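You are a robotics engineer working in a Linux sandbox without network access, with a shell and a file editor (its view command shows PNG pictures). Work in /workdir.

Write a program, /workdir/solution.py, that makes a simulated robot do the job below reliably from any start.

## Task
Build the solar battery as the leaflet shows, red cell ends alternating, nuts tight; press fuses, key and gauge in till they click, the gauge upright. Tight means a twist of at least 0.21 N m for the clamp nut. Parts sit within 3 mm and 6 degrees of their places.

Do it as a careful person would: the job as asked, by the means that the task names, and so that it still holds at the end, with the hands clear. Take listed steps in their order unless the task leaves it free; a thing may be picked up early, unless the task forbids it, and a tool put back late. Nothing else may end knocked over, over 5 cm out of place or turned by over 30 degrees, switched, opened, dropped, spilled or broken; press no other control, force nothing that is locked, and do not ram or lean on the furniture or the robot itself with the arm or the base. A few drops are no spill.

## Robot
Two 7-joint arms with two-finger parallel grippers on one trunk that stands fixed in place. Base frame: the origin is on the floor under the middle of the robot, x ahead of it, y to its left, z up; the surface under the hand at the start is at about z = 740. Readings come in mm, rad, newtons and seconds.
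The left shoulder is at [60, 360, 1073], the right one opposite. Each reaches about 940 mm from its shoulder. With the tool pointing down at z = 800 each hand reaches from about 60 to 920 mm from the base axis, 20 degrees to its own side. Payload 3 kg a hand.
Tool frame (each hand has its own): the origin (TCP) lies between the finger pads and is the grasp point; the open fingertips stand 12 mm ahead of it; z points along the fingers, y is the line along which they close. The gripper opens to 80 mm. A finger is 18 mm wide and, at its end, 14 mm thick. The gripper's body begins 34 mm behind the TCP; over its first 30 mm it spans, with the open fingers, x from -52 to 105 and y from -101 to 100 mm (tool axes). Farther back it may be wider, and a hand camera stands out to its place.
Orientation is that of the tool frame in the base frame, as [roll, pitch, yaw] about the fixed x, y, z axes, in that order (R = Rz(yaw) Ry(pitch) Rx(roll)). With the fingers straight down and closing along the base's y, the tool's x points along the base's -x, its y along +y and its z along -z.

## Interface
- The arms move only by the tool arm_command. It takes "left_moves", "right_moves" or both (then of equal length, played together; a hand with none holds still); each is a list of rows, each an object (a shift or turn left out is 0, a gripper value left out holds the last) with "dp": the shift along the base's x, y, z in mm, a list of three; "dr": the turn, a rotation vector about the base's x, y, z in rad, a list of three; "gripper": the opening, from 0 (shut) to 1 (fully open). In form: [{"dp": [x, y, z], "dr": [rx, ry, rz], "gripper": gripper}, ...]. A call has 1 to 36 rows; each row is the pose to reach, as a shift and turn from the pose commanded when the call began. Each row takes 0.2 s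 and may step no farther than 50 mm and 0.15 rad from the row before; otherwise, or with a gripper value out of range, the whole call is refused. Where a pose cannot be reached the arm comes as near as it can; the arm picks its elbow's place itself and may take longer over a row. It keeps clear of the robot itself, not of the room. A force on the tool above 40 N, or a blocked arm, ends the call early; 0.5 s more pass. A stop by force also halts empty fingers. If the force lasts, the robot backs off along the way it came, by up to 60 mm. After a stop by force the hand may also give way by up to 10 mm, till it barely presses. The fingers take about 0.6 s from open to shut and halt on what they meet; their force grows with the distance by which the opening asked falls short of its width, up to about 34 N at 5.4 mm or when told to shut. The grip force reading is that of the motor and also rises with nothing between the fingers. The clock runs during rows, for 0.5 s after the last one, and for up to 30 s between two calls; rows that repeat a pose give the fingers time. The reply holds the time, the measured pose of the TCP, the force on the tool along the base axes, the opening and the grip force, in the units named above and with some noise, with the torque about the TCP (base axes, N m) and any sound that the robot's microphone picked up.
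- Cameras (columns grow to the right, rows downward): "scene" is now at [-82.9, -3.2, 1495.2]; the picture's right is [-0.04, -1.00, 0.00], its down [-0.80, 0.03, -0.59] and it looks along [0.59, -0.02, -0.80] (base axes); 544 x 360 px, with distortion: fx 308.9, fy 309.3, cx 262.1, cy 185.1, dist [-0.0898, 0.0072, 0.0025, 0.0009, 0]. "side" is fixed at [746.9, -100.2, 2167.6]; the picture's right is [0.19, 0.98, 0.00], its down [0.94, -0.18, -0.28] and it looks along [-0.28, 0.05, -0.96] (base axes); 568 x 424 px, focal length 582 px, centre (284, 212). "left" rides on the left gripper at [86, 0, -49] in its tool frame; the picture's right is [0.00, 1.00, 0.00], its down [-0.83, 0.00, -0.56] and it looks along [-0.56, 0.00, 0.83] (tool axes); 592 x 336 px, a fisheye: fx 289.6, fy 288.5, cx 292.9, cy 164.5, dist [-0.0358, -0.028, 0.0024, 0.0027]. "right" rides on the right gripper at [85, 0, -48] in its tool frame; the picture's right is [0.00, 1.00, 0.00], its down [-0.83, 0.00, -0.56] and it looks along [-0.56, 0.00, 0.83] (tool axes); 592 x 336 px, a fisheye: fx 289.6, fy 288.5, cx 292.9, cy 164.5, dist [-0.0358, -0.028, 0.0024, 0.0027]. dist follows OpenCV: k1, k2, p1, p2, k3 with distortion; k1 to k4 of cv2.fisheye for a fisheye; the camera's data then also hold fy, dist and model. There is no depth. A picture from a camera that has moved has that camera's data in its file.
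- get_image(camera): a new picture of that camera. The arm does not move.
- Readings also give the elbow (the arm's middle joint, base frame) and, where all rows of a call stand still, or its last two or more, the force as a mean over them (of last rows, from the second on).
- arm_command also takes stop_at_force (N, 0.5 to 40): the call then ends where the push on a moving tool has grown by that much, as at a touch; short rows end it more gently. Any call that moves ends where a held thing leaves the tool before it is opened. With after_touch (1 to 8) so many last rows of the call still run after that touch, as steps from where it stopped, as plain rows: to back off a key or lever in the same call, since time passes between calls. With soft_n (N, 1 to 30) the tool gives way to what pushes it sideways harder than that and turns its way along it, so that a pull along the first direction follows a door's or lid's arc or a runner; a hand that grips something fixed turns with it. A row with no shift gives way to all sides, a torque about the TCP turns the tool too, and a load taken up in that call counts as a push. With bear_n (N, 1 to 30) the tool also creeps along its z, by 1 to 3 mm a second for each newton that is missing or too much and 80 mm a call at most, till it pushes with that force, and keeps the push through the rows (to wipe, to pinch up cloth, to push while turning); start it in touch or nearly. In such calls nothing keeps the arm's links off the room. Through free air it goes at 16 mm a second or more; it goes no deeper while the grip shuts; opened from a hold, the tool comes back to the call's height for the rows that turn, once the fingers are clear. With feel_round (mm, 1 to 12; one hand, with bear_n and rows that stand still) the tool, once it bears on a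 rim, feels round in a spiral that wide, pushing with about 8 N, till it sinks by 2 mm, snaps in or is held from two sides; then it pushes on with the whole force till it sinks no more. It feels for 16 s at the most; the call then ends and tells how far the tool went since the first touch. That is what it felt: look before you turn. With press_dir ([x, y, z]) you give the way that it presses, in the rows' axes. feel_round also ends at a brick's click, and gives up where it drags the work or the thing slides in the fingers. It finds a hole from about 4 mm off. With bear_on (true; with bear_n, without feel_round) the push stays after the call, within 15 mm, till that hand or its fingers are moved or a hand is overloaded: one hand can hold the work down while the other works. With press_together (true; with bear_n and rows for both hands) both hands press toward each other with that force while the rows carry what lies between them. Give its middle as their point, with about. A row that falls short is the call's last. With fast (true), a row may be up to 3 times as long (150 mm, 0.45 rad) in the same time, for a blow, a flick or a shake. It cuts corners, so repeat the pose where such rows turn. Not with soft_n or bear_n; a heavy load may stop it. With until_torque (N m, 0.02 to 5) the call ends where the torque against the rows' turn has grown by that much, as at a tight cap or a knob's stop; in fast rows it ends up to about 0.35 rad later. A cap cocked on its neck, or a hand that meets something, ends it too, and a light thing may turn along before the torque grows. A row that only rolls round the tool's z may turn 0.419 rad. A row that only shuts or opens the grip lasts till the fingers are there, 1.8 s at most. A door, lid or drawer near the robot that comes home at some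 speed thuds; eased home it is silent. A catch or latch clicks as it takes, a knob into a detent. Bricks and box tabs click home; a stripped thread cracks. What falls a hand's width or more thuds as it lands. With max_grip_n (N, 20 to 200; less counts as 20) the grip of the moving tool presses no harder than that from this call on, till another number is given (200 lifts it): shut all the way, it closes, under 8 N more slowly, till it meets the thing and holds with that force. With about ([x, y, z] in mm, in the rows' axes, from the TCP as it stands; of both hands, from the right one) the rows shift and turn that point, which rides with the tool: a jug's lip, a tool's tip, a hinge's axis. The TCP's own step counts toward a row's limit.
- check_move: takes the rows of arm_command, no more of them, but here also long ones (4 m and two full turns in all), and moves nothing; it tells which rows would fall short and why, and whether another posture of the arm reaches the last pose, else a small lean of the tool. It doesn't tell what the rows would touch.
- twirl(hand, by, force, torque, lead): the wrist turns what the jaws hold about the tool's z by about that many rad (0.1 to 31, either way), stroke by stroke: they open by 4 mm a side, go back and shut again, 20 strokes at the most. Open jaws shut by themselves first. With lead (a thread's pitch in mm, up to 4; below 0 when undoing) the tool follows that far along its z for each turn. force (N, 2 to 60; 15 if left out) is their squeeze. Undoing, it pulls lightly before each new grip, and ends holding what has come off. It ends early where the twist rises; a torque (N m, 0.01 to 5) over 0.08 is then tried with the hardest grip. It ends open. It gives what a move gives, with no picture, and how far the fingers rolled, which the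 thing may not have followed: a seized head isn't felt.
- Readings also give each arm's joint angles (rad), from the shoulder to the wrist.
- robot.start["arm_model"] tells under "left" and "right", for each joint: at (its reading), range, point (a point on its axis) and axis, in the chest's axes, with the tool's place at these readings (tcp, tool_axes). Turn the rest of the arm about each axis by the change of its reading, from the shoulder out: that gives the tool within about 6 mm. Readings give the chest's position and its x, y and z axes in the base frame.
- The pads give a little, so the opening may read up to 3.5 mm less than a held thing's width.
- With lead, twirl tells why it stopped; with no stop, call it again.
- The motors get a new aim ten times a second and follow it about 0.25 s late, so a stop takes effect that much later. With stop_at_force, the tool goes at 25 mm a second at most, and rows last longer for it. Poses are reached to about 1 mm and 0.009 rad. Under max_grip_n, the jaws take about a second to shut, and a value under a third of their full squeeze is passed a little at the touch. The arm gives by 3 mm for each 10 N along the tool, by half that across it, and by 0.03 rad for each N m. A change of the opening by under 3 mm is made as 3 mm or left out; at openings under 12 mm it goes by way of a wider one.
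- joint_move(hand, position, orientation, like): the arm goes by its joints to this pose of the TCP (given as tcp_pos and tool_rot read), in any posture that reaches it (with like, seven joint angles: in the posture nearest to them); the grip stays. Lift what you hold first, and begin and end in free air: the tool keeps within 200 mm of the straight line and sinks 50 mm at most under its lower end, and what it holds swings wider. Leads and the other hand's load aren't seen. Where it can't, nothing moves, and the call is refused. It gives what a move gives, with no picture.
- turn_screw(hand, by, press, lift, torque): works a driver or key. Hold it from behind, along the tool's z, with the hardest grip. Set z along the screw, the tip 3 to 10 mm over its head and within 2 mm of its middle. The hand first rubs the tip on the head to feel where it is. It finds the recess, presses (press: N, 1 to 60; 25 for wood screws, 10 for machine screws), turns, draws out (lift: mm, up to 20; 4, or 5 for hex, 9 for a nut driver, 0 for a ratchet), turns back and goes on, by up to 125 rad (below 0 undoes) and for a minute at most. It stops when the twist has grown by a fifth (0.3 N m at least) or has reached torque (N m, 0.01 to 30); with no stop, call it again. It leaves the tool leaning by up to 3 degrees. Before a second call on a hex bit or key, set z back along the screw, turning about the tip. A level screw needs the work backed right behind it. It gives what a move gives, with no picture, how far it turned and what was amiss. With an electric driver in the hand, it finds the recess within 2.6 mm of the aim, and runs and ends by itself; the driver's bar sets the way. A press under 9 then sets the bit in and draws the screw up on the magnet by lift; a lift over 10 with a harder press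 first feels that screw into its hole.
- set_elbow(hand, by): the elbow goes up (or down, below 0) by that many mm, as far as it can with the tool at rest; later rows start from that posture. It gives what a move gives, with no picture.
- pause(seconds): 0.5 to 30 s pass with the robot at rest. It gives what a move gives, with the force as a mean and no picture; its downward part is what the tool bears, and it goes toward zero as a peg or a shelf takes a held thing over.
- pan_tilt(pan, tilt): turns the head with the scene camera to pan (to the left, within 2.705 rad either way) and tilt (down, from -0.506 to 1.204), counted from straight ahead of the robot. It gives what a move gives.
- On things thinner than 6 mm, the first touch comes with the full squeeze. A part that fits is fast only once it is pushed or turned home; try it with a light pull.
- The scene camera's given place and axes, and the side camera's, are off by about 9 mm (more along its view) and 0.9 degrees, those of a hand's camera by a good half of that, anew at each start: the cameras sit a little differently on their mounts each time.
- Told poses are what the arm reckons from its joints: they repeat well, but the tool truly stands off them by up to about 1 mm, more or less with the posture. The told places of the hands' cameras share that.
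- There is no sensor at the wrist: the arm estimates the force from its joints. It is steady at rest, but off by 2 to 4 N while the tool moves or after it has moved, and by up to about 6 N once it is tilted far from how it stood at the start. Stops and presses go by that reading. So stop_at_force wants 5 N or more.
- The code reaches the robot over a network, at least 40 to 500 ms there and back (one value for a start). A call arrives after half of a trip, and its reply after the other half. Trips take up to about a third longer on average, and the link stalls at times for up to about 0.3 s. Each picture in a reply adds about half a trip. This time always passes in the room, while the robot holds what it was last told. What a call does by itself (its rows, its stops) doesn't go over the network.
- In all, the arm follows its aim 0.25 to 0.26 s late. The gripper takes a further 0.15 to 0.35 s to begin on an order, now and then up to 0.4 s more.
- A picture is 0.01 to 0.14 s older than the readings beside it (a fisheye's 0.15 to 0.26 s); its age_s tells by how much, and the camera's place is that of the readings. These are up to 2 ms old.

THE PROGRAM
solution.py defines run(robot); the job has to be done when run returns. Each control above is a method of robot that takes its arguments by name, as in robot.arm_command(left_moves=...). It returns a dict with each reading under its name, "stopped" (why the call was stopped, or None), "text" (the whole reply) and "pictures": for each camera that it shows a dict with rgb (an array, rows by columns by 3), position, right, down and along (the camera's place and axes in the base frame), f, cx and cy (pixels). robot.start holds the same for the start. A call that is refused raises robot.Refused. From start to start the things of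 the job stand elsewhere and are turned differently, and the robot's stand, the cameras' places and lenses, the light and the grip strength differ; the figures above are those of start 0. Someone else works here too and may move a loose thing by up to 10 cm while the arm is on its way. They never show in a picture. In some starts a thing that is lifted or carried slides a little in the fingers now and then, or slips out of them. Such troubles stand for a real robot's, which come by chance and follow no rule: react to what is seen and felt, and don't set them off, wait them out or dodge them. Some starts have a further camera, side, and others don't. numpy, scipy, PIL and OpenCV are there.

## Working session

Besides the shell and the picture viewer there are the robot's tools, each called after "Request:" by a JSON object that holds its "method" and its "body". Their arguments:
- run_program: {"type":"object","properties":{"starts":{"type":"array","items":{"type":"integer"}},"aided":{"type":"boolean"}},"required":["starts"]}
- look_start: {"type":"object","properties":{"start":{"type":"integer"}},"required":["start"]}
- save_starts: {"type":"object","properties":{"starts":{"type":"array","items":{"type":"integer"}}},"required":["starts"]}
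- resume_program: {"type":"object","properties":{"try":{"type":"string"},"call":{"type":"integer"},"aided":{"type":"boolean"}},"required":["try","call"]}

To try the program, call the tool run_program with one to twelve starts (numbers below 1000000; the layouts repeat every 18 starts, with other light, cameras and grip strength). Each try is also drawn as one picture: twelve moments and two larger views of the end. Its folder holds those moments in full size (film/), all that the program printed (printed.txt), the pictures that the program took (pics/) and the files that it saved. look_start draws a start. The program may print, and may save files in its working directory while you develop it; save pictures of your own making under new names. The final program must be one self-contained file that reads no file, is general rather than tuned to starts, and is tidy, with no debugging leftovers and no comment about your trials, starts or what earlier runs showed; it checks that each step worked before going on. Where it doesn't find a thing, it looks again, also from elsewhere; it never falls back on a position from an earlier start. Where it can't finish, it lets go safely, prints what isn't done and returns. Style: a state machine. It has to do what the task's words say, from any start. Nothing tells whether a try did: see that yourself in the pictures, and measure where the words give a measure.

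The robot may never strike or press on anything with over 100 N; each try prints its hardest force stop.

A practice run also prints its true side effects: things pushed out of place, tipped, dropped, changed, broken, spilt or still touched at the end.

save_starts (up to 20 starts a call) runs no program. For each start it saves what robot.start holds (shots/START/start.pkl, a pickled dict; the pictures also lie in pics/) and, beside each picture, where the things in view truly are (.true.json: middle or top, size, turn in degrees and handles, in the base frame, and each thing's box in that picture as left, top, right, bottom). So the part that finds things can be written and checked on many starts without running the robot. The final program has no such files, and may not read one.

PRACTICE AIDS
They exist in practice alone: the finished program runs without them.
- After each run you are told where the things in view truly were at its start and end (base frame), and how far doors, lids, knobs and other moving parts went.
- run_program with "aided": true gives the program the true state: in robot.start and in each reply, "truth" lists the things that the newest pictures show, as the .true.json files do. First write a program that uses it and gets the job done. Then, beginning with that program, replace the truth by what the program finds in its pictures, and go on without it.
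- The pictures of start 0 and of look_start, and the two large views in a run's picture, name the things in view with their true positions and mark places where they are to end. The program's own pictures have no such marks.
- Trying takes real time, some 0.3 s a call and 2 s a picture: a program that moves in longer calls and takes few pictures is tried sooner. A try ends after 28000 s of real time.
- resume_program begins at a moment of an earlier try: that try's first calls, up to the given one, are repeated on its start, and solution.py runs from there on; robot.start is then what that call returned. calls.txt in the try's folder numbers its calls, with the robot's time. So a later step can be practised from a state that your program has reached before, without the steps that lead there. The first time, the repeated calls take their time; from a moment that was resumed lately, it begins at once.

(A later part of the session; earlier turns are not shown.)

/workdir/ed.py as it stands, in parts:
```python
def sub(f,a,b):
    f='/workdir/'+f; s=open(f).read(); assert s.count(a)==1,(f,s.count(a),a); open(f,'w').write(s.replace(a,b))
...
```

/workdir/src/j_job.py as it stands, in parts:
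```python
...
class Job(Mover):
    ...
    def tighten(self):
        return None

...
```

```bash
cd /workdir && cat src/h_motion.py src/i_plan.py
```

```text
# ---------------------------------------------------------------- moving and looking

CRUISE_Z = TABLE_Z + 180
ELBOW_ROOM, FARTHEST_ASIDE = 370.0, 760.0


def camera_pose(target, distance, yaw, lean):
    """The tool pose whose camera looks at the target, leaning that far from straight down."""
    axes = rot(Z * yaw) @ rot(Y * (CAMERA_PITCH - lean)) @ DOWN
    return pose(target - axes @ (distance * CAMERA_AXIS + CAMERA_PLACE), axes)


class Mover:
    """Both arms amid the known things."""

    def __init__(self, robot):
        self.robot = robot
        self.arms = [Arm(robot, "right"), Arm(robot, "left")]
        self.things = []

    def other(self, arm):
        return self.arms[arm is self.arms[0]]

    def around(self, *excepted):
        """The things that stand somewhere, but for these."""
        held = [arm.held for arm in self.arms]
        return [thing for thing in self.things if thing not in excepted and thing not in held]

    def room_for(self, arm, T, opening):
        """The spare room of the hand, with what it holds, at a pose."""
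        things, other = self.around(), self.other(arm)
        least = clearance(T, opening, things)
        if arm.held:
            carried = Thing(arm.held.shape, T @ arm.in_hand)
            least = min([least] + [things_gap(carried, thing) for thing in things])
        if length(T[:3, 3] - other.T[:3, 3]) < 550:
            least = min(least, hands_clearance(T, opening, other.T, other.opening))
        return least

    def cruising(self, arm, T, extra):
        """The pose raised, if need be, till the hand and what it holds pass over all but the leaflet."""
        low = hand_points(T, arm.opening)[:, 2].min()
        if arm.held:
            low = min(low, foot_of(Thing(arm.held.shape, T @ arm.in_hand)))
        return shifted(T, Z * max(0.0, CRUISE_Z + extra - low))

    def ways(self, arm, goal):
        """Lists of stops on the way to the goal, the safest first."""
        for extra in (0, 50, 120):
            over_here, over_there = self.cruising(arm, arm.T, extra), self.cruising(arm, goal, extra)
            yield [over_here, over_there, goal]
            yield [over_here, shifted(over_here, -X * (70 + extra)), shifted(over_there, -X * (70 + extra)), over_there, goal]
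            level = pose([450, (arm.T[1, 3] + goal[1, 3]) / 2, max(1000, over_here[2, 3], over_there[2, 3])], DOWN)
            yield [over_here, level, over_there, goal]
        yield from ([over_there, goal], [over_here, goal], [level, over_there, goal], [over_here, level, goal], [level, goal])

    def route(self, arm, goal, opening):
        """The poses up, across and down to the goal; None if no way is clear and in reach."""
        room_there = self.room_for(arm, goal, opening)
        needed = min(10, self.room_for(arm, arm.T, arm.opening) - 2, room_there - 2)
        for stops in self.ways(arm, goal) if room_there >= 0 and stretch(arm, goal) < 20 else ():
            poses, joints, at = [], arm.joints, arm.T
            for stop in stops:
                course = arm.course(joints, at, stop)
                if course is None:
                    break
                if not np.allclose(stop, at):
                    poses += between(at, stop, course[0])
                    if stop is not goal and length(stop[:3, 3] - at[:3, 3]) > 60:
                        poses.append(stop)
                joints, at = course[1], stop
            else:
                if wrist_clearance(arm, joints, self.around()) >= 0 and all(
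                        self.room_for(arm, T, opening if T[2, 3] > arm.T[2, 3] else arm.opening) >= needed for T in poses):
                    return poses or [goal]
        return None

    def go(self, arm, goals, opening=None):
        """Goes to the first of the goals to which there is a way. Tells whether there was one."""
        other = self.other(arm)
        reach = max(other.side * T[1, 3] for T in (arm.T, goals[0]))
        if not other.held and other.side * other.T[1, 3] < min(reach + ELBOW_ROOM, FARTHEST_ASIDE) - 5:
            self.park(other, max(reach, other.side * self.case.T[1, 3] + 120))
        self.straighten(arm)
        for goal in goals:
            poses = self.route(arm, goal, arm.opening if opening is None else opening)
            if poses:
                arm.travel(poses, opening)
                return True
        return False

    def straighten(self, arm):
        """The elbow creeps round as the arm works; this brings it back, with the empty hand well clear of all."""
        if not arm.held and arm.usual_posture() is not None:
            high = self.cruising(arm, arm.T, 50)
            if self.room_for(arm, high, arm.opening) >= FAR and arm.follow(arm.joints, [high]) is not None:
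                arm.line(high)
                if (joints := arm.usual_posture()) is not None:
                    arm.take_posture(joints)

    def park(self, arm, reach):
        """Takes the arm aside, so that the other one can reach that far over to its side."""
        aside = arm.side * np.clip(reach + ELBOW_ROOM, 330, FARTHEST_ASIDE)
        for x, z, yaw in itertools.product((420, 520), (1080, 1000), (0, -0.8 * arm.side)):
            poses = self.route(arm, pose([x, aside, z], rot(Z * yaw) @ DOWN), arm.opening)
            if poses:
                arm.travel(poses)
                return self.straighten(arm)
        raise Trouble(f"the {arm.name} arm finds no way aside")

    def look(self, arm):
        picture = self.robot.get_image(camera=arm.name)["pictures"][arm.name]
        return View(picture, arm.lens, [(a.T, a.opening) for a in self.arms])

    def look_at(self, arm, target, distance, yaws, leans):
        """A view of the target from the first pose that can be had, or None."""
        goals = [camera_pose(target, distance, yaw, lean) for yaw in yaws for lean in leans]
        return self.look(arm) if self.go(arm, goals) else None


# ---------------------------------------------------------------- the leaflet's steps, and how to hold each part

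@dataclass(eq=False)
class Step:
    """A part's place in the case's frame. entry is the height over that place at which it meets its rim or post."""
    shape: Shape
    place: np.ndarray
    entry: float
    ending: str = "rest"
    part: Thing = None
    troubles: int = 0

    def twins(self):
        """The turns about the upright that leave the step done."""
        count = 1 if self.shape is GAUGE else self.shape.folds or 12
        return [pose(axes=rot(Z * 2 * PI * k / count)) for k in range(count)]


def leaflet_steps():
    washer = FLOOR + WASHER_TOP
    return [
        *[Step(FUSES[colour], pose([SOCKET_X, y, DECK - 12]), 12, "click") for colour, y in FUSE_Y.items()],
        Step(KEY, pose([SOCKET_X, KEY_Y, DECK - 16]), 16, "click"),
        Step(GAUGE, pose([SOCKET_X, GAUGE_Y, DECK - 14]), 14, "click"),
        *[Step(INSULATOR, pose([0, y, FLOOR]), 40 - FLOOR) for y in SLOT_Y],
        *[Step(CELL, pose([0, y, FLOOR], rot(Z * PI * k)), 40 - FLOOR) for k, y in enumerate(POCKET_Y)],
        *[Step(LINK, pose([POST_X * (-1) ** k, y, washer]), 10) for k, y in enumerate(SLOT_Y)],
        Step(TERMINALS["red"], pose([-POST_X, POCKET_Y[0], washer]), 10),
        Step(TERMINALS["black"], pose([-POST_X, POCKET_Y[3], washer]), 10),
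        Step(PRESSURE_PLATE, pose([0, 0, SHOULDER]), ROD_TOP - SHOULDER),
        *[Step(NUT, pose([0, y, SHOULDER + 12]), ROD_TOP - SHOULDER - 12, "screw") for y in ROD_Y]]


@dataclass
class Plan:
    """Who lifts the part and who sets it down at the target. If they differ, it changes hands at the meeting pose."""
    part: Thing
    lifter: Arm
    lift_grip: Grip
    setter: Arm
    set_grip: Grip
    target: np.ndarray
    cost: float
    meeting: np.ndarray = None


LEAST_PLAY, HANDOVER_COST, HANDOVER_Z, HOVER = 2.5, 12.0, 1075.0, 110.0


class Planner:
    """Chooses the arms and grips for taking a part to a target. things are all that stands about, but for the part."""

    def __init__(self, arms, things):
        self.arms, self.things, self.known = arms, things, {}

    def crowding(self, T, width):
        """The cost of letting the hand down to a pose; infinite if it doesn't fit."""
        key = (*np.round(T[:3].ravel(), 2) + 0.0, width)
            room = FAR if T[2, 2] < -0.8 else -FAR
            for up in (0, 60):
                if room >= 0:
                    room = min(room, clearance(shifted(T, Z * up), width + 2 * LEAST_PLAY, self.things))
            self.known[key] = max(0.0, 6 - room) ** 2 / 5 if room >= 0 else math.inf

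    def reaches(self, arm, T):
        """Whether the arm gets down to a pose from over it."""
        key = (*np.round(T[:3].ravel(), 2) + 0.0, arm)
            rise = max(HOVER, CRUISE_Z + 30 - T[2, 3])
            course = arm.course(*arm.ready, shifted(T, Z * rise)) if stretch(arm, T) < 12 else None
            joints = arm.follow(course[1], [shifted(T, Z * rise / 2), T]) if course else None
            self.known[key] = joints is not None and wrist_clearance(arm, joints, self.things) >= 0

    def holds(self, T, grips):
        """The ways for a hand to be at a part in this pose, as (cost, arm, grip)."""
        options = [(self.crowding(T @ grip.T, grip.width), grip) for grip in grips]
        return [(cost + grip.cost / 2 + stretch(arm, T @ grip.T), arm, grip)
                for cost, grip in options if cost < math.inf for arm in self.arms]

    def liftable(self, part):
        options = sorted(self.holds(part.T, part.shape.grips), key=lambda option: option[0])
        return any(self.reaches(arm, part.T @ grip.T) for _, arm, grip in options)

    def plan(self, part, targets, handing=True):
        """The cheapest plan that is in reach, or None."""
        lifts = self.holds(part.T, part.shape.grips)
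        grips = part.shape.grips if handing else list({grip: None for _, _, grip in lifts})
        plans = [Plan(part, lifter, first, setter, second, target, lift_cost + cost + HANDOVER_COST * (lifter is not setter))
                 for target in targets for cost, setter, second in self.holds(target, grips)
                 for lift_cost, lifter, first in lifts
                 if (first is second if lifter is setter else handing and abs(first.T[2, 2]) < 0.6)]
        for plan in sorted(plans, key=lambda plan: plan.cost):
            if (self.reaches(plan.lifter, part.T @ plan.lift_grip.T) and self.reaches(plan.setter, plan.target @ plan.set_grip.T)
                    and (plan.lifter is plan.setter or self.meet(plan))):
                return plan
        return None

    def meet(self, plan):
        """Finds a pose at which the part can go from the lifter's grip to the setter's. Tells whether there is one."""
        first, second = plan.lift_grip, plan.set_grip
        key = (plan.lifter, first, second)
            self.known[key] = None
            for x, bearing in itertools.product((430, 500, 370), (1.2, 0.8, 1.57, 0.4)) if can_pass(first, second) else ():
                turn = -plan.lifter.side * bearing - math.atan2(first.T[1, 2], first.T[0, 2])
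                T = shifted(pose([x, 0, HANDOVER_Z], rot(Z * turn)), -Z * first.T[2, 3])
                if plan.lifter.course(*plan.lifter.ready, T @ first.T) and self.reaches(plan.setter, T @ second.T):
                    self.known[key] = T
                    break
        plan.meeting = self.known[key]
        return plan.meeting is not None

    def aside(self, part, on_table, wanted=lambda T: True):
        """A plan that takes the part to an open place on the table that is wanted there, or None."""
        if self.liftable(part):
            for T in open_places(part, self.things, on_table):
                plan = self.plan(part, [T], handing=False)
                if plan and wanted(T):
                    return plan
        return None


@cache
def can_pass(first, second):
    """Whether a second hand can come down on a part that a first one holds, and the first one draw back."""
    ways = itertools.chain(
        ((first.T, first.width, shifted(second.T, Z * up), second.width + 8) for up in (0, 15, 35)),
        ((first.T @ pose(-Z * back), first.width + 8, second.T, second.width) for back in (0, 15, 35)))
    return all(hands_clearance(*way) >= 0 for way in ways)


def stretch(arm, T):
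    """The cost of a tool pose for an arm: far out, close in, over on the other side, or with the wrist wound far round."""
    out = T[:2, 3] - 200 * T[:2, 2] - arm.pivots[0, :2]
    wound = abs(wrap(yaw_and_tilt(T)[0] - math.atan2(out[1], out[0]) + 0.75 * arm.side))
    beyond = [(340 - length(out)) / 35, (-arm.side * T[1, 3] - 150) / 80, wound - 1.6]
    return ((length(out) - 520) / 170) ** 2 + np.sum(np.maximum(beyond, 0) ** 2)


def open_places(part, things, on_table, count=120):
    """Poses on the table for the part, lying as it does now: the roomiest and nearest first."""
    grid = lattice(CHART_X, CHART_Y, [TABLE_Z])
    room = ndimage.distance_transform_edt(on_table.reshape(len(CHART_X), -1)).ravel() * CHART_STEP - 10
    for thing in things:
        outline = cKDTree(apply(thing.T, thinned(thing.shape.hull, 1500))[:, :2])
        keep_off = 60 if thing.shape is CASE else 30 * (top_of(thing) > TABLE_Z + 45)
        room = np.minimum(room, outline.query(grid[:, :2], distance_upper_bound=160)[0] - keep_off)
    room = room.reshape(len(CHART_X), -1)
    spots, places = lattice(np.arange(260, 760, 20), np.arange(-600, 700, 20)), []
    effort = length(spots - part.middle[:2]) / 30 + length(spots - [450, 0]) / 25
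    for turn in np.arange(-3, 5) * PI / 4 - wrap(4 * heading(part.T)) / 4 * (part.T[2, 2] > 0.9):
        T = resting(part.shape, rot(Z * turn) @ part.T[:3, :3], np.zeros(3), TABLE_Z)
        cells = (spots[:, None] + apply(T, thinned(part.shape.hull, 80))[:, :2] - grid[0, :2]) / CHART_STEP
        least = ndimage.map_coordinates(room, np.moveaxis(cells, -1, 0), order=1).min(1)
        merit = np.where(least > 8, np.minimum(least, 45) - effort - abs(turn), -np.inf)
        while merit.max() > -np.inf:
            places.append((merit.max(), shifted(T, [*spots[merit.argmax()], 0])))
            merit[length(spots - spots[merit.argmax()]) < 70] = -np.inf
    return [T for _, T in sorted(places, key=lambda place: -place[0])[:count]]


def next_plan(arms, things, steps, case, on_table):
    """The plan for the first of the steps, or else one that moves a part aside to make it possible; None if neither."""
    step, loose = steps[0], [thing for thing in things if thing.shape.grips and not thing.fitted]
    targets = [case.T @ step.place @ twin for twin in step.twins()]

    def planner(*without, more=()):
        return Planner(arms, [thing for thing in things if thing not in without] + list(more))

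    def freeing(part, blockers, wanted=lambda T: True):
        """Moves the part aside, or else the nearest of the things that may be in its way."""
        plan = planner(part).aside(part, on_table, wanted)
        near = sorted((thing for thing in blockers if thing is not part), key=lambda thing: things_gap(thing, part) + length(thing.middle - part.middle))
        for k in range(0 if plan else min(4, len(near))):
            if planner(part, *near[:k + 1]).liftable(part) and (k == 0 or not planner(part, *near[:k]).liftable(part)):
                return freeing(near[k], [thing for thing in near if thing is not near[k]])
        return plan

    ghost = Thing(step.shape, targets[0])
    for later in loose:
        if later.shape is not step.shape and length(later.middle - ghost.middle) < later.shape.radius + 170:
            if not planner(*loose, more=[ghost]).liftable(later) and (plan := freeing(later, loose)):
                return plan

    parts = [thing for thing in loose if thing.shape is step.shape]
    plans = [plan for part in parts if (plan := planner(part).plan(part, targets))]
    if plans:
        return min(plans, key=lambda plan: plan.cost)
    for part in parts:
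        own = planner(part)
        if plan := freeing(part, loose, lambda T: own.plan(Thing(part.shape, T), targets)):
            return plan
    for blocker in sorted(loose, key=lambda thing: length(thing.middle - ghost.middle)):
        if top_of(blocker) > TABLE_Z + 40 and length(blocker.middle - ghost.middle) < 170 and (plan := freeing(blocker, loose)):
            return plan
    return None
```

```bash
cd /workdir && cat src/j_job.py devrun.py smoke.py mock.py build.py
```

```text
# ---------------------------------------------------------------- the job

SURVEY_SPOTS = [(-200, 400), (-40, 400), (130, 400), (130, 140), (-40, 140), (-200, 140)]
CASE_VIEWS = [(290, 0.9, 0.55), (290, 0.0, 0.7), (270, -1.2, 0.35), (250, -2.5, 0.2)]
NEAR = Leeway((6, 6, 2), (0.01, 0.01, 0.15))
SIGHTED = Leeway((4, 4, 2), (0.004, 0.004, 0.03))


class Job(Mover):
    """The state machine. Each state is a method that returns the next one."""

    def __init__(self, robot):
        super().__init__(robot)
        self.steps, self.views = leaflet_steps(), []
        self.case = self.step = self.plan = self.on_table = None

    def run(self, state):
        while state:
            state = state()

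    def find_case(self):
        T = find_case(View(self.robot.start["pictures"]["scene"], Lens()))
        self.case = Thing(CASE, pose([*T[:2, 3], TABLE_Z], rot(Z * heading(T))))
        behind = Shape("room for the leaflet", [box(300, 600, (0, 4), "white")], step=10)
        self.things = [self.case, Thing(behind, self.case.T @ pose([225, 0, 130], LEAFLET.rests[0]))]
        return self.survey

    def survey(self):
        views = []
        for arm in self.arms:
            own = [self.look_at(arm, apply(self.case.T, [x, arm.side * y, 0]), 300,
                                (0, -0.5 * arm.side, 0.5 * arm.side), (0.15, 0.35, 0.55, 0.75)) for x, y in SURVEY_SPOTS]
            own += [self.look_at(arm, apply(self.case.T, [-40, 0, 35]), distance, arm.side * yaw * np.array([1, 0.8, 0.6]),
                                 (lean, lean + 0.2, lean - 0.2)) for distance, yaw, lean in CASE_VIEWS]
            own = [view for view in own if view]
            self.case.T = calibrate_on_case(arm.lens, own[-7:]).T
            views += own
        self.case.T = fit(CASE, shifted(self.case.T, Z * (TABLE_Z - self.case.T[2, 3])), views, STANDING, reaches=(3, 2, 1.5))
        chart = Chart(views, [self.case, find_leaflet(views, self.case)])
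        chart.find([PRESSURE_PLATE, FULL_RACK, BLOCK] + [CELL] * 4)
        chart.find([LINK] * 3 + [GAUGE, KEY, NUT, NUT, *FUSES.values()])
        chart.find(list(TERMINALS.values()))
        self.things, self.on_table = chart.things, chart.on_table
        for thing in list(self.things):
            if thing.shape is FULL_RACK:
                thing.shape = RACK
                self.things += [Thing(INSULATOR, thing.T @ pose([0, y, RACK_FLOOR])) for y in RACK_Y]
            if thing.shape is GAUGE:
                others = self.around(thing)
                thing.T = dial_upward(thing.T, best_views(views, thing.middle, others, 4), others)
        return self.choose

    def choose(self):
        todo = [step for step in self.steps if not step.part]
        if not todo:
            return self.finish
        self.step = todo[0]
        self.plan = next_plan(self.arms, self.things, todo, self.case, self.on_table)
        return self.approach

    def widest(self, T, width, things):
        """How far the fingers can open round a part of this width."""
        plays = [play for play in (9, 6, 4) if clearance(T, width + 2 * play, things) >= 1]
        return min(width + 2 * max(plays, default=LEAST_PLAY), FULL_OPENING)

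    def approach(self):
        arm, part, grip = self.plan.lifter, self.plan.part, self.plan.lift_grip
        opening = self.widest(part.T @ grip.T, grip.width, self.around(part))
        if not self.go(arm, [shifted(part.T @ grip.T, Z * HOVER)], opening):
            raise Trouble(f"no way to the {part.shape.name}")
        self.views = [self.look(arm)]
        return self.grasp

    def sight(self, part, leeway):
        others = self.around(part)
        part.T = fit(part.shape, part.T, self.views, leeway, others, (6, 5, 4, 3, 2, 2, 1.5))
        if part.shape is GAUGE:
            part.T = dial_upward(part.T, self.views, others)

    def close_in(self, arm, part, grip, leeway):
        """Lets the open hand down round a part, looking at it on the way, and shuts the fingers."""
        self.sight(part, leeway)
        arm.line(shifted(part.T @ grip.T, Z * 40))
        self.views.append(self.look(arm))
        self.sight(part, leeway)
        goal = part.T @ grip.T
        arm.line(shifted(goal, Z * 32))
        if arm.touch(goal, 8, 4.5):
            raise Trouble(f"the {arm.name} hand met something on its way to the {part.shape.name}")
        self.views.append(self.look(arm))
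        self.sight(part, leeway)
        arm.fingers(0)
        if not -4 < arm.opening - grip.width < 1.5:
            raise Trouble(f"the fingers did not close on the {part.shape.name}")
        return squared(inv(arm.T) @ part.T, grip)

    def sight_in_hand(self, arm, view):
        part = arm.held
        part.T = fit(part.shape, part.T, [view], Leeway((0.3, 1, 0.05), (0.002, 0.002, 0.002), arm.T[:3, :3]), (), (3, 2, 1.5, 1.5))
        arm.in_hand = inv(arm.T) @ part.T

    def grasp(self):
        arm, part = self.plan.lifter, self.plan.part
        arm.held, arm.in_hand = part, self.close_in(arm, part, self.plan.lift_grip, NEAR)
        arm.line(shifted(arm.T, Z * HOVER), shift=25)
        self.sight_in_hand(arm, self.look(arm))
        return self.carry if self.plan.meeting is None else self.hand_over

    def hand_over(self):
        giver, taker, part, grip = self.plan.lifter, self.plan.setter, self.plan.part, self.plan.set_grip
        if not self.go(giver, [self.plan.meeting @ inv(giver.in_hand)]):
            raise Trouble("no way to the meeting place")
        self.look(giver)
        if not self.go(taker, [shifted(part.T @ grip.T, Z * 90)], grip.width + 10):
            raise Trouble("no way to the meeting place")
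        self.views, giver.held = [self.look(taker)], None
        taker.held, taker.in_hand = part, self.close_in(taker, part, grip, Leeway((4, 4, 4), (0.05, 0.05, 0.05)))
        giver.fingers(self.plan.lift_grip.width + 10)
        giver.line(giver.T @ pose(-Z * 70), shift=20)
        self.sight_in_hand(taker, self.look(taker))
        self.park(giver, giver.side * self.case.T[1, 3] + 120)
        return self.carry

    def carry(self):
        arm, part, step = self.plan.setter, self.plan.part, self.step
        fitting = part.shape is step.shape and length(self.plan.target[:3, 3] - apply(self.case.T, step.place[:3, 3])) < 1
        if not self.go(arm, [shifted(self.plan.target @ inv(arm.in_hand), Z * (70 + step.entry * fitting))]):
            raise Trouble(f"no way to the place of the {part.shape.name}")
        self.views = [self.look(arm)]
        return self.insert if fitting else self.put_down

    def put_down(self):
        arm = self.plan.setter
        arm.line(shifted(self.plan.target @ inv(arm.in_hand), Z * 8), shift=25)
        arm.touch(shifted(arm.T, -Z * 12), 6, 1.5)
        self.release(arm)
        self.plan.part.T, self.views = self.plan.target, [self.look(arm)]
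        self.sight(self.plan.part, STANDING)
        return self.choose

    def release(self, arm):
        part, width = arm.held, self.plan.set_grip.width
        arm.held = None
        arm.fingers(self.widest(arm.T, width, self.around(part)))
        arm.line(shifted(arm.T, Z * 75), shift=20)

    def seat(self):
        """The step's place, as the newest views show it."""
        others = [thing for thing in self.things if thing is not self.case]
        frame = fit(CASE, self.case.T, self.views, SIGHTED, others, (5, 4, 3, 2, 2, 1.5))
        seat = frame @ inv(self.case.T) @ self.plan.target
        if self.step.shape is LINK or self.step.shape in TERMINALS.values():
            posts = []
            for cell in (thing for thing in self.things if thing.shape is CELL):
                if abs(cell.T[1, 3] - seat[1, 3]) < 33:
                    T = fit(CELL, frame @ inv(self.case.T) @ cell.T, self.views, Leeway((1, 1, 1), (0.01, 0.01, 0.02)),
                            [thing for thing in self.things if thing is not cell], (4, 3, 2, 2, 1.5))
                    both = apply(T, [(x, 0, WASHER_TOP) for x in (-POST_X, POST_X)])
                    posts.append(both[length(both - seat[:3, 3]).argmin()])
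            seat = pose(np.mean(posts, 0), seat[:3, :3])
        return seat

    def insert(self):
        arm, part, step = self.plan.setter, self.plan.part, self.step
        arm.line(shifted(self.seat() @ inv(arm.in_hand), Z * (step.entry + 18)), shift=25)
        self.views.append(self.look(arm))
        seat = self.seat()
        goal = seat @ inv(arm.in_hand)
        arm.line(shifted(goal, Z * (step.entry + 4)))
        self.look(arm)

        def height():
            return arm.T[2, 3] - goal[2, 3]

        note("over", arm.T[:3, 3] - goal[:3, 3], np.degrees(rotvec(arm.T @ inv(goal))))
        arm.touch(shifted(goal, -Z * 8), 7, 2)
        note("sunk", arm.T[:3, 3] - goal[:3, 3], arm.force)
        if height() > step.entry - 3 and step.ending != "screw":
            arm.press(10, 3, feel_round=3)
            note("felt", arm.T[:3, 3] - goal[:3, 3], arm.force)
        if step.ending == "click":
            arm.press(28)
            note("pressed", arm.T[:3, 3] - goal[:3, 3], arm.force)
        self.look(arm)
        if step.ending == "screw":
            return self.tighten
        self.release(arm)
        return self.check

    def tighten(self):
        return None

    def check(self):
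        arm, part = self.plan.setter, self.plan.part
        self.views = [self.look(arm)]
        seat = self.seat()
        T = fit(part.shape, seat, self.views, LOOSE, self.around(part))
        note("check", pose_error(part.shape, T, seat), judged(part.shape, T, self.views, self.around(part)).quality)
        part.T, part.fitted, self.step.part = self.plan.target, True, part
        return self.choose

    def finish(self):
        for arm in self.arms:
            self.park(arm, 100)


def squared(in_hand, grip):
    """A part's pose in the hand once the pads have turned it square and pushed it to the middle."""
    in_hand = turned(in_hand, swing(in_hand[:3, :3] @ grip.T[:3, 1], Y), apply(in_hand, grip.T[:3, 3]))
    return shifted(in_hand, -Y * apply(in_hand, grip.T[:3, 3])[1])


def run(robot):
    job = Job(robot)
    job.run(job.find_case)

# ================= development only =================
import pickle as _pk, time as _tm, traceback as _tb, base64 as _b64, zlib as _zl
np.set_printoptions(precision=2,suppress=True,linewidth=170)
SNAP=None; STOP_AFTER=99; OFFLINE=False
_ALL=[FULL_RACK,CASE,BLOCK,RACK,LEAFLET,KEY,GAUGE,INSULATOR,CELL,LINK,PRESSURE_PLATE,NUT,*FUSES.values(),*TERMINALS.values()]
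def note(*a): print('   ',*[round(x,2) if isinstance(x,float) else x for x in a])
class Recorder:
    def __init__(s,robot,start=None,n=0):
        s._r=robot; s.start=dict(start or {},**robot.start); s.Refused=robot.Refused; s.n=s.n0=n; s.log=[('start',{},s.strip(s.start))]; s.snaps={}; s.events=[]
    def strip(s,r): return {k:({c:{a:b for a,b in p.items() if a!='rgb'} for c,p in v.items()} if k=='pictures' else v) for k,v in r.items()}
    def __getattr__(s,name):
        if name.startswith('_'): raise AttributeError(name)
        f=getattr(s._r,name)
        def call(**kw):
            s.n+=1
            r=f(**kw); s.log.append((name,kw,s.strip(r)))
            t=' | '.join(l for l in r.get('text','').split('\n') if l and not l.startswith(('time_s','left_','right_','chest','head pan','left joints','right joints','taken')))
            if t: print(f'      [{s.n}] {name}:',t[:500])
            return r
        return call
    def dump(s):
        if not OFFLINE: _pk.dump(dict(log=s.log,snaps=s.snaps,n0=s.n0,events=s.events),open('rec.pkl','wb'))
def snapshot(j):
    ix=lambda t:None if t is None or t not in j.things else j.things.index(t)
    return dict(n=j.robot.n,start={k:v for k,v in j.robot.start.items() if k!='pictures'},things=[(t.shape.name,t.T.copy(),t.fitted) for t in j.things],
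      steps=[(ix(s.part),s.troubles) for s in j.steps],on_table=np.packbits(j.on_table),
      arms=[dict(mount=a.lens.mount,greens=list(a.lens.greens),ready=a.ready,T=a.T,joints=a.joints,opening=a.opening) for a in j.arms])
def restore(j,d):
    by={s.name:s for s in _ALL}
    j.things=[Thing(by[n],T,f) for n,T,f in d['things']]; j.case=j.things[0]; j.on_table=np.unpackbits(d['on_table'])[:len(CHART_X)*len(CHART_Y)]>0
    for s,(i,t) in zip(j.steps,d['steps']): s.part=None if i is None else j.things[i]; s.troubles=t
    for a,e in zip(j.arms,d['arms']):
        a.lens.mount=e['mount']; a.lens.greens=list(e['greens'])
        for k in ('ready','T','joints','opening'): setattr(a,k,e[k])
def _wrap(name):
    f=getattr(Job,name)
    def g(j):
        if name=='choose':
            j.robot.snaps[j.robot.n]=snapshot(j)
            if sum(s.part is not None for s in j.steps)>=STOP_AFTER: print('STOP at call',j.robot.n); return None
        n=j.robot.n; r=f(j)
        if name=='choose' and j.plan and r==j.approach:
            p=j.plan; gd=lambda g:f"w{g.width} p{g.T[:3,3].round(0)} z{g.T[:3,2].round(2)}"
            print(f'@{n} {p.part.shape.name} at {p.part.middle.round(0)} {p.lifter.name} {gd(p.lift_grip)}'+('' if p.meeting is None else ' > '+gd(p.set_grip))+f' to {p.target[:3,3].round(0)} yaw {yaw_and_tilt(p.target@p.set_grip.T)[0]:.1f} cpu {_tm.process_time():.0f}')
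        return r
    g.__name__=name; setattr(Job,name,g)
_wrap('choose')
_look=Mover.look
def _dev_look(j,arm):
    v=_look(j,arm); v.n=j.robot.n
    j.robot.events.append((v.n,arm.name,[(t.shape.name,t.T.copy()) for t in j.things],[(a.T,a.opening) for a in j.arms],arm.lens.mount.copy(),list(arm.lens.greens)))
    return v
Mover.look=_dev_look
_sight=Job.sight
def _dev_sight(j,part,leeway):
    T=part.T; _sight(j,part,leeway); e=pose_error(part.shape,part.T,T)
    note('sight',j.views[-1].n,e[:3],np.degrees(e[3:]).round(1),judged(part.shape,part.T,j.views[-1:],j.around(part)).quality)
Job.sight=_dev_sight
_sih=Job.sight_in_hand
def _dev_sih(j,arm,view):
    T=arm.in_hand; _sih(j,arm,view); e=pose_error(arm.held.shape,arm.in_hand,T)
    note('in hand',view.n,e[:3],np.degrees(e[3:]).round(1),'w',arm.opening,judged(arm.held.shape,arm.held.T,[view],()).quality)
Job.sight_in_hand=_dev_sih
def run(robot):
    d=SNAP and _pk.loads(_zl.decompress(_b64.b64decode(SNAP)))
    robot=Recorder(robot,d and d['start'],d['n'] if d else 0)
    try:
        job=Job(robot)
        if d: restore(job,d)
        job.run(job.choose if d else job.find_case)
    except Exception: print(_tb.format_exc()[-1500:])
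    finally:
        robot.dump(); print('calls',robot.n,'cpu',round(_tm.process_time()))
"""runs the built solution on the kinematic mock, with the survey's result taken from tmp/things{k}.pkl"""
import sys,pickle,os,numpy as np
from mock import Mock
G={'__name__':'solution'}; import types; mod=types.ModuleType('solution'); sys.modules['solution']=mod; G=mod.__dict__
exec(compile(open('/workdir/solution.py').read(),'solution.py','exec'),G); G['OFFLINE']=True; globals().update({k:v for k,v in G.items() if not k.startswith('__')})
G['fit']=lambda shape,T,*a,**k:T
G['dial_upward']=lambda T,*a:T
G['note']=lambda *a:None
for k in map(int,sys.argv[1:]):
    m=Mock(k,G); by={s.name:s for s in _ALL}
    def survey(j):
        th=[Thing(by[n],T) for n,T,q in pickle.load(open(f'tmp/things{k}.pkl','rb'))]; r=[t for t in th if t.shape is FULL_RACK][0]; r.shape=RACK
        j.things=th+[Thing(INSULATOR,r.T@pose([0,y,RACK_FLOOR])) for y in RACK_Y]; j.case=th[0]; m.job=j
        g=lattice(CHART_X,CHART_Y); j.on_table=(g[:,0]>240)&(g[:,0]<950)&(g[:,1]>-600)&(g[:,1]<700)
        return j.choose
    Job.survey=survey
    if G['SNAP']:
        d=pickle.loads(G['_zl'].decompress(G['_b64'].b64decode(G['SNAP'])))
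        for n,e in zip(('right','left'),d['arms']):
            a=m.arms[n]; a.T,a.joints=e['T'],e['joints']; m.state.update({n+'_tcp_pos':a.T[:3,3].tolist(),n+'_tool_rot':Rotation.from_matrix(a.T[:3,:3]).as_euler('xyz').tolist(),n+'_joint angles':a.joints.tolist(),n+'_grip_width':e['opening']})
        def rs(j,d,f=restore): f(j,d); m.job=j
        G['restore']=rs
    run(m); print('start',k,'calls',m.calls,'rows',m.rows)
"""kinematic stand-in for the robot (smoke tests only)"""
import pickle,numpy as np,copy
class Mock:
    class Refused(Exception): pass
    def __init__(s,k,G):
        s.G=G; s.start=pickle.load(open(f'/workdir/shots/{k}/start.pkl','rb')); s.state={k:v for k,v in s.start.items() if k!='pictures'}
        s.arms={n:G['Arm'](s,n) for n in('left','right')}; s.rows=0; s.calls=0
        for a in s.arms.values(): a.limits=a.limits+[-0.1,0.1]
    def reply(s): return dict(s.state,stopped=None,text='')
    def arm_command(s,**kw):
        G=s.G; s.calls+=1
        for n,a in s.arms.items():
            rows=kw.get(n+'_moves')
            if not rows: continue
            assert 1<=len(rows)<=36
            P=[G['pose'](a.T[:3,3]+r.get('dp',0),G['rot'](r.get('dr',[0,0,0]))@a.T[:3,:3]) for r in rows]
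            for p,q in zip([a.T]+P,P):
                assert G['length'](p[:3,3]-q[:3,3])<=50.01 and G['length'](G['rotvec'](p@G['inv'](q)))<=0.1501,'row too long'
            j=a.follow(a.joints,P); s.rows+=len(rows)
            if j is None: print('MOCK: out of reach',n,P[-1][:3,3])
            else: a.joints=j
            a.T=P[-1]
            s.state[n+'_tcp_pos']=a.T[:3,3].tolist(); s.state[n+'_tool_rot']=G['Rotation'].from_matrix(a.T[:3,:3]).as_euler('xyz').tolist(); s.state[n+'_joint angles']=a.joints.tolist()
            for r in rows:
                if 'gripper' in r:
                    p=s.job.plan if hasattr(s,'job') else None
                    s.state[n+'_grip_width']=80*r['gripper'] or (p.lift_grip if p.lifter.name==n else p.set_grip).width-1
        return s.reply()
    def joint_move(s,hand,position,orientation,like):
        s.arms[hand].joints=np.array(like); s.state[hand+'_joint angles']=like; s.calls+=1; return s.reply()
    def get_image(s,camera): return {'pictures':{camera:s.start['pictures'][camera]},'text':''}
if __name__=='__main__':
    import sys,runpy,os
    G=runpy.run_path('/workdir/solution.py'); os.chdir('/workdir/tmp')
    for k in map(int,sys.argv[1:]):
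        m=Mock(k,G); G['run'](m); print('start',k,'calls',m.calls,'rows',m.rows)
"""build.py [dev] [snap=RUN:CALL] [stop=N] [extra.py]"""
import glob,sys,pickle,base64,zlib
src=''.join(open(f).read() for f in sorted(glob.glob('/workdir/src/*.py')))
for a in sys.argv[1:]:
    if a=='dev': src+=open('/workdir/devrun.py').read()
    elif a.startswith('snap='):
        run,n=a[5:].split(':'); d=pickle.load(open(glob.glob(f'/workdir/runs/{run}*/rec.pkl')[0],'rb'))['snaps'][int(n)]
        src+='\nSNAP=%r\n'%base64.b64encode(zlib.compress(pickle.dumps(d))).decode()
    elif a.startswith('stop='): src+='\nSTOP_AFTER=%s\n'%a[5:]
    else: src+=open(a).read()
open('/workdir/solution.py','w').write(src)
compile(src,'solution.py','exec')
```

```bash
cd /workdir && export OMP_NUM_THREADS=1 OPENBLAS_NUM_THREADS=1 && python3 build.py dev snap=010:240 && time python3 smoke.py 0 2>&1 | tail -40; ls runs; cat lg.py vw.py dev.py ed.py
```

```text
@240 insulating plate at [417. 275. 782.] right w58 p[ 0. -0. 69.] z[-0.    0.15 -0.99] to [520.  44. 748.] yaw 1.6 cpu 1
@266 insulating plate at [415. 230. 782.] left w58 p[-0.  1. 71.] z[ 0.   -0.43 -0.9 ] to [520.  -0. 748.] yaw -1.6 cpu 2
@289 insulating plate at [413. 185. 782.] left w8 p[ 0.  0. 69.] z[-0.15  0.   -0.99] to [300. -60. 740.] yaw -1.6 cpu 3
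@306 insulating plate at [300. -60. 778.] left w58 p[ 0.  0. 69.] z[ 0.   -0.15 -0.99] to [520. -44. 748.] yaw -1.6 cpu 4
@327 cell at [584. 257. 798.] left w52 p[ 0.  0. 96.] z[ 0.  0. -1.] to [520.  66. 748.] yaw -1.6 cpu 5
@348 cell at [319. 202. 798.] right w52 p[ 0.  0. 96.] z[ 0.  0. -1.] to [520.  22. 748.] yaw 1.6 cpu 6
@370 cell at [509. 180. 798.] left w52 p[ 0.  0. 96.] z[ 0.  0. -1.] to [520. -22. 748.] yaw -1.6 cpu 7
@394 link at [607.  -7. 749.] right w18 p[-0.  0. 18.] z[ 0.15  0.   -0.99] to [540. 260. 740.] yaw 2.4 cpu 8
@413 cell at [403. 362. 798.] right w52 p[ 0.  0. 96.] z[ 0.  0. -1.] to [520. -66. 748.] yaw 1.6 cpu 8
@437 link at [540. 260. 750.] left w14 p[ 0.  0. 17.] z[ 0.  0. -1.] to [535.  44. 855.] yaw -1.6 cpu 9
@459 link at [283.  52. 749.] right w14 p[ 0.  0. 17.] z[ 0.  0. -1.] to [505.  -0. 855.] yaw 1.6 cpu 10
@481 link at [ 463. -184.  749.] right w14 p[-0.  0. 18.] z[ 0.   -0.15 -0.99] to [536. -44. 855.] yaw 1.6 cpu 10
@502 red terminal at [ 441. -258.  761.] right w12 p[ 0.  0. 30.] z[ 0.  0. -1.] to [505.  66. 855.] yaw 0.0 cpu 10
@523 black terminal at [ 419. -328.  761.] right w12 p[ 0.  0. 30.] z[ 0.  0. -1.] to [506. -66. 855.] yaw 0.0 cpu 11
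@546 pressure plate at [642. 380. 746.] left w54 p[ 0.  0. 14.] z[ 0.  0. -1.] to [521.  -0. 875.] yaw -1.6 cpu 11
@569 nut at [ 460. -466.  748.] right w30 p[ 0.  0. 17.] z[ 0.  0. -1.] to [521. 110. 887.] yaw 0.0 cpu 12
calls 590 cpu 12
start 0 calls 213 rows 1594
002_start0
003_start0
004_start0
005_start0
006_start0
006_start1
006_start2
007_start3
007_start4
007_start5
007_start6
007_start7
007_start8
008_start11
008_start14
008_start16
008_start3
008_start4
008_start5
008_start6
008_start8
009_start0
010_start0
"""lg.py RUN from to : calls in brief"""
import sys,pickle,glob,numpy as np
np.set_printoptions(precision=2,suppress=True,linewidth=190)
d=pickle.load(open(glob.glob(f'runs/{sys.argv[1]}*/rec.pkl')[0],'rb')); L=d['log']
for n in range(int(sys.argv[2]),int(sys.argv[3])+1):
    if n-d['n0']>=len(L): break
    name,kw,r=L[n-d['n0']]
    if name=='get_image': print(n,'image',kw['camera']); continue
    h=kw.get('hand') or ('left' if 'left_moves' in kw else 'right'); rows=kw.get(h+'_moves',[])
    print(n,name[:5],h[0],f"t{r['time_s']}",len(rows),np.array(rows[-1]['dp']) if rows else '',rows[0].get('gripper','') if rows else '',{k:v for k,v in kw.items() if 'moves' not in k and k!='hand'} or '','->',r[h+'_tcp_pos'],r[h+'_tool_rot'] if len(sys.argv)>4 else '','F',r[h+'_contact_force'],'w',r[h+'_grip_width'],r[h+'_grip_force'],(r['stopped'] or '')[:20])
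"""vw.py RUN n n n ... [z=zoom] [raw] : the hand pictures with the believed things, cropped round the fingers"""
from dev import *
R=Run(sys.argv[1]); ns=[int(a) for a in sys.argv[2:] if a.isdigit()]; z=[float(a[2:]) for a in sys.argv if a.startswith('z=')]; ims=[]
for n in ns:
    v=R.view(n); sc=z[0] if z else 1
    im=draw(v,[] if 'raw' in sys.argv else R.things(n),scale=sc,flip=False)
    if z: im=im[-int(min(336,400/sc*1.0)*sc):,int(293*sc)-200:int(293*sc)+200] if 'top' not in sys.argv else im[:400,int(293*sc)-200:int(293*sc)+200]
    im=np.ascontiguousarray(im); cv2.putText(im,str(n),(4,16),0,0.55,(255,255,0),2); ims.append(im)
c=3 if z else 2
while len(ims)%c: ims.append(ims[0]*0)
cv2.imwrite('tmp/a.png',np.vstack([np.hstack(ims[i:i+c]) for i in range(0,len(ims),c)])[...,::-1])
import glob,pickle,sys,time
_src=''.join(open(f).read() for f in sorted(glob.glob('/workdir/src/*.py')))
open('/workdir/tmp/_all.py','w').write(_src)
exec(compile(_src,'/workdir/tmp/_all.py','exec'))
from geo import mosaic,lab,grid
np.set_printoptions(precision=2,suppress=True,linewidth=170)
def draw(view,things,scale=2,others=(),crop=None,flip=True):
    im=cv2.resize(np.clip(view.image,0,255).astype(np.uint8),None,fx=scale,fy=scale,interpolation=cv2.INTER_CUBIC)
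    allp=[]
    for t in things:
        P=apply(t.T,t.shape.contours(apply(inv(t.T),view.eye))[0])
        P=P[view.sees(P+0.5*unit(view.eye-P),[o for o in list(things)+list(others) if o is not t])]
        uv=(view.project(P)+0.5)*scale-0.5; allp.append(uv)
        for u,v in uv: cv2.circle(im,(int(round(u*4)),int(round(v*4))),3,(255,0,255),-1,cv2.LINE_AA,2)
    if crop is not None:
        c=((view.project(np.array(crop[0],float))+0.5)*scale).astype(int); r=crop[1]
        im=cv2.getRectSubPix(im,(2*r,2*r),(float(c[0]),float(c[1])))
    return np.ascontiguousarray(im[::-1,::-1]) if flip and view.fisheye else im
PAL=np.array([(0,90,0),(255,0,0),(255,130,0),(255,255,0),(160,255,60),(0,80,255),(190,140,100),(90,0,110),(128,128,128),(255,255,255),(0,255,255),(0,255,255)])
def classes(view):
    c=view.colours[:10]; return (PAL[c.argmax(0)]*(c.max(0)[...,None]/255)).astype(np.uint8)
def tool_of(reply,name):
    return pose(reply[name+'_tcp_pos'],Rotation.from_euler('xyz',reply[name+'_tool_rot']).as_matrix()),reply[name+'_grip_width']
def load_views(run):
    """-> start, lenses, list of (camera, View, call no)"""
    L=pickle.load(open(f'runs/{run}/rec.pkl','rb'))
    lenses={k:Lens() for k in ('left','right','scene','side')}; hands={}; out=[]
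    for n,(name,kw,r) in enumerate(L):
        for a in ('left','right'):
            if a+'_tcp_pos' in r: hands[a]=tool_of(r,a)
        for cam,p in (r.get('pictures') or {}).items():
            out.append((cam,View(p,lenses[cam],list(hands.values())),n))
    return L[0][2],lenses,out
def truth(k):
    seen={}
    for f in glob.glob(f'shots/{k}/pics/*.true.json'):
        for t in __import__('json').load(open(f))['things']: seen[(t['name'],tuple(t['centre']))]=t
    return list(seen.values())
import os
SURVEYS={k:f'006_start{k}' for k in (0,1,2)}|{k:f'008_start{k}' for k in (3,4,5,6,8,11,14,16)}
def survey(k):
    s,lenses,V=load_views(SURVEYS[k]); f=f'tmp/cal{k}.pkl'
    if not os.path.exists(f):
        d={}
        for cam in ('right','left'):
            case=calibrate_on_case(lenses[cam],[v for c,v,n in V if c==cam and n>0][-7:]); d[cam]=(lenses[cam].mount,case.T)
        pickle.dump(d,open(f,'wb'))
    d=pickle.load(open(f,'rb'))
    for cam in d: lenses[cam].mount=d[cam][0]
    views=[v for c,v,n in V if c in d and n>0]
    T=d['right'][1].copy(); T[2,3]=TABLE_Z
    return s,V,views,Thing(CASE,fit(CASE,T,views,STANDING,reaches=(3,2,1.5)))
ALL=[FULL_RACK,CASE,BLOCK,RACK,LEAFLET,KEY,GAUGE,INSULATOR,CELL,LINK,PRESSURE_PLATE,NUT,*FUSES.values(),*TERMINALS.values()]
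BYNAME={s.name:s for s in ALL}
def saved(k): return [Thing(BYNAME[n],T,quality=q) for n,T,q in pickle.load(open(f'tmp/things{k}.pkl','rb'))]
class Run:
    """a recorded try: view(n) and the things as the program believed them at that call"""
    def __init__(s,name):
        s.dir=glob.glob(f'/workdir/runs/{name}*')[0]; d=pickle.load(open(s.dir+'/rec.pkl','rb')); s.log=d['log']; s.n0=d['n0']; s.snaps=d['snaps']; s.ev={e[0]:e for e in d['events']}
        s.pics={}
        for f in glob.glob(s.dir+'/pics/*.json'):
            if 'true' not in f: s.pics.setdefault(tuple(__import__('json').load(open(f))['position']),[]).append(f[:-5]+'.png')
    def picture(s,n,cam):
        p=dict(s.log[n-s.n0][2]['pictures'][cam]); fs=s.pics[tuple(p['position'])]
        f=[f for f in fs if os.path.basename(f) in (f'{n:03d}_{cam}.png',f'{n-s.n0:03d}_{cam}.png')] or fs
        p['rgb']=np.ascontiguousarray(cv2.imread(f[0])[...,::-1]); return p
    def view(s,n):
        _,cam,th,hands,mount,greens=s.ev[n]; L=Lens(); L.mount=mount; L.greens=list(greens)
        return View(s.picture(n,cam),L,hands)
    def things(s,n): return [Thing(BYNAME[k],T) for k,T in s.ev[n][2] if k in BYNAME]
    def tool(s,n): return s.ev[n][3][s.ev[n][1]=='left'][0]
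def sub(f,a,b):
    f='/workdir/'+f; s=open(f).read(); assert s.count(a)==1,(f,s.count(a),a); open(f,'w').write(s.replace(a,b))
def cut(f,a,b,new):
    """replace from the start of a up to (not including) b"""
    f='/workdir/'+f; s=open(f).read(); i=s.index(a); j=s.index(b,i) if b else len(s); open(f,'w').write(s[:i]+new+s[j:])
real	0m12.317s
user	0m12.026s
sys	0m0.172s
```

View /workdir/start0/pics/000_scene.png

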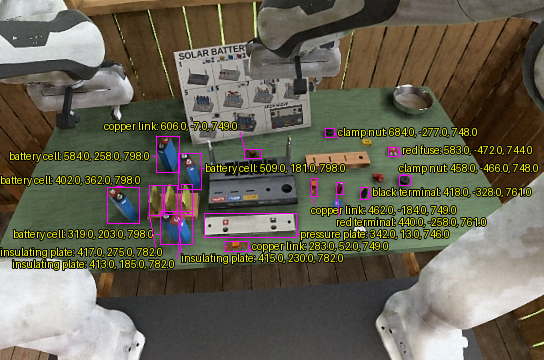

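```bash
cd /workdir && export OMP_NUM_THREADS=1 OPENBLAS_NUM_THREADS=1 && python3 - <<'E'
from ed import *
sub('src/j_job.py','''    def tighten(self):
        return None
''','''    def tighten(self):
        return None
''')
E
python3 build.py dev snap=010:240 stop=18 && python3 smoke.py 0 2>&1 | tail -3
```

```text
STOP at call 569
calls 569 cpu 11
start 0 calls 200 rows 1508
```

Request:
{"method": "resume_program", "body": {"try": "010_start0", "call": 240}}

```text
start 0: the program ran to its end; ended at 806 s after 273 calls; force stops 0; side effects: sb pole red is still touched; picture: runs/011_start0/film.png
truly, at the start (base frame, mm): battery cell middle [319.0, 203.0, 798.0], turned -23.0 degrees; battery cell middle [402.0, 362.0, 798.0], turned 139.0 degrees; battery cell middle [584.0, 258.0, 798.0], turned 74.0 degrees; battery cell middle [509.0, 181.0, 798.0], turned -58.0 degrees; insulating plate middle [417.0, 275.0, 782.0], turned -92.0 degrees; copper link middle [606.0, -7.0, 749.0], turned -133.0 degrees; insulating plate middle [415.0, 230.0, 782.0], turned -92.0 degrees; copper link middle [283.0, 52.0, 749.0], turned 96.0 degrees; insulating plate middle [413.0, 185.0, 782.0], turned -92.0 degrees; copper link middle [462.0, -184.0, 749.0], turned -8.0 degrees; red terminal middle [440.0, -258.0, 761.0], turned -73.0 degrees; black terminal middle [418.0, -328.0, 761.0], turned -132.0 degrees; pressure plate middle [342.0, 13.0, 746.0], turned -91.0 degrees; clamp nut middle [458.0, -466.0, 748.0], turned 126.0 degrees; clamp nut middle [684.0, -277.0, 748.0], turned -178.0 degrees; red fuse middle [583.0, -472.0, 744.0], turned 82.0 degrees
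truly, at the end (base frame, mm): battery cell middle [520.0, 22.0, 806.0], turned 90.0 degrees; battery cell middle [520.0, -66.0, 806.0], turned 90.0 degrees; battery cell middle [520.0, 67.0, 806.0], turned -90.0 degrees; battery cell middle [519.0, -21.0, 806.0], turned -91.0 degrees; insulating plate middle [520.0, 44.0, 785.0], turned -90.0 degrees; copper link middle [535.0, 44.0, 865.0], turned -90.0 degrees; insulating plate middle [520.0, 0.0, 785.0], turned 90.0 degrees; copper link middle [505.0, 1.0, 865.0], turned 90.0 degrees; insulating plate middle [519.0, -44.0, 785.0], turned -90.0 degrees; copper link middle [535.0, -45.0, 865.0], turned -89.0 degrees; red terminal middle [440.0, -258.0, 762.0], turned -73.0 degrees; black terminal middle [418.0, -328.0, 761.0], turned -132.0 degrees; pressure plate middle [642.0, 380.0, 746.0], turned 180.0 degrees; clamp nut middle [458.0, -466.0, 748.0], turned 126.0 degrees; clamp nut middle [684.0, -277.0, 748.0], turned -178.0 degrees; red fuse middle [440.0, 98.0, 777.0], turned 90.0 degrees
e force on the tool changed by as much as was asked; the commanded pose now lies on the row's line, as far along as the tool got
    sunk [ 0.21 -0.04  2.79] [-0.5  0.7  0.3]
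    check [ 0.21  0.83  2.47  0.   -0.03 -0.  ] 0.78
@460 link at [283.  52. 749.] right w14 p[ 0.  0. 17.] z[ 0.  0. -1.] to [505.  -0. 855.] yaw 1.6 cpu 14
    sight 463 [ 0.62 -0.37  0.26] [-0.   0.1 -0.2] 0.88
    sight 465 [-0.45  0.31 -0.71] [ 0.1 -0.1  0.1] 0.76
    sight 468 [-0.02 -0.2   0.24] [ 0.1 -0.   0.1] 0.71
    in hand 471 [-0.02  0.33  0.  ] [-0.  0.  0.] w 14.4 0.75
    over [ 0.38 -0.18 13.58] [-0.26  0.23 -0.4 ]
      [478] arm_command: stopped in row 10 (right hand): the force on the tool changed by as much as was asked; the commanded pose now lies on the row's line, as far along as the tool got
    sunk [0.08 0.62 1.78] [-0.2 -0.3  2.2]
    check [ 0.3  -0.14  1.26  0.   -0.03  0.01] 0.77
@482 link at [ 463. -184.  749.] right w14 p[-0.  0. 18.] z[ 0.   -0.15 -0.99] to [536. -44. 855.] yaw 1.6 cpu 15
    sight 486 [-0.25 -1.16 -0.25] [ 0.1 -0.1  2.5] 0.86
    sight 488 [ 0.08 -0.06 -0.07] [-0.1 -0.1 -0.2] 0.83
    sight 491 [-0.11 -0.04 -0.17] [-0.2  0.1 -0.1] 0.77
    in hand 494 [-0.13  0.4  -0.  ] [-0. -0. -0.] w 14.4 0.73
    over [-0.13 -0.04 14.61] [-0.26  0.08  0.19]
      [501] arm_command: stopped in row 9 (right hand): the force on the tool changed by as much as was asked; the commanded pose now lies on the row's line, as far along as the tool got
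    sunk [0.27 0.36 1.01] [-2.  -0.4  3.4]
    check [ 0.42 -0.4   0.29  0.02 -0.03  0.02] 0.78
@505 red terminal at [ 441. -258.  761.] right w12 p[ 0.  0. 30.] z[ 0.  0. -1.] to [505.  66. 855.] yaw 0.0 cpu 17
    sight 507 [ 0.47 -0.01 -0.74] [ 0. -0. -0.] 0.73
    sight 509 [ 0.55 -0.13 -0.94] [-0.1 -0.1 -0. ] 0.74
    sight 512 [-0.29  0.1   0.82] [-0.1 -0.  -0.1] 0.69
Traceback (most recent call last):
  File "solution.py", line 1836, in run
    job.run(job.choose if d else job.find_case)
    ~~~~~~~^^^^^^^^^^^^^^^^^^^^^^^^^^^^^^^^^^^^
  File "solution.py", line 1569, in run
    state = state()
  File "solution.py", line 1654, in grasp
    arm.held, arm.in_hand = part, self.close_in(arm, part, self.plan.lift_grip, NEAR)
                                  ~~~~~~~~~~~~~^^^^^^^^^^^^^^^^^^^^^^^^^^^^^^^^^^^^^^
  File "solution.py", line 1644, in close_in
    raise Trouble(f"the fingers did not close on the {part.shape.name}")
<run_path>.Trouble: the fingers did not close on the red terminal

calls 513 cpu 17
```

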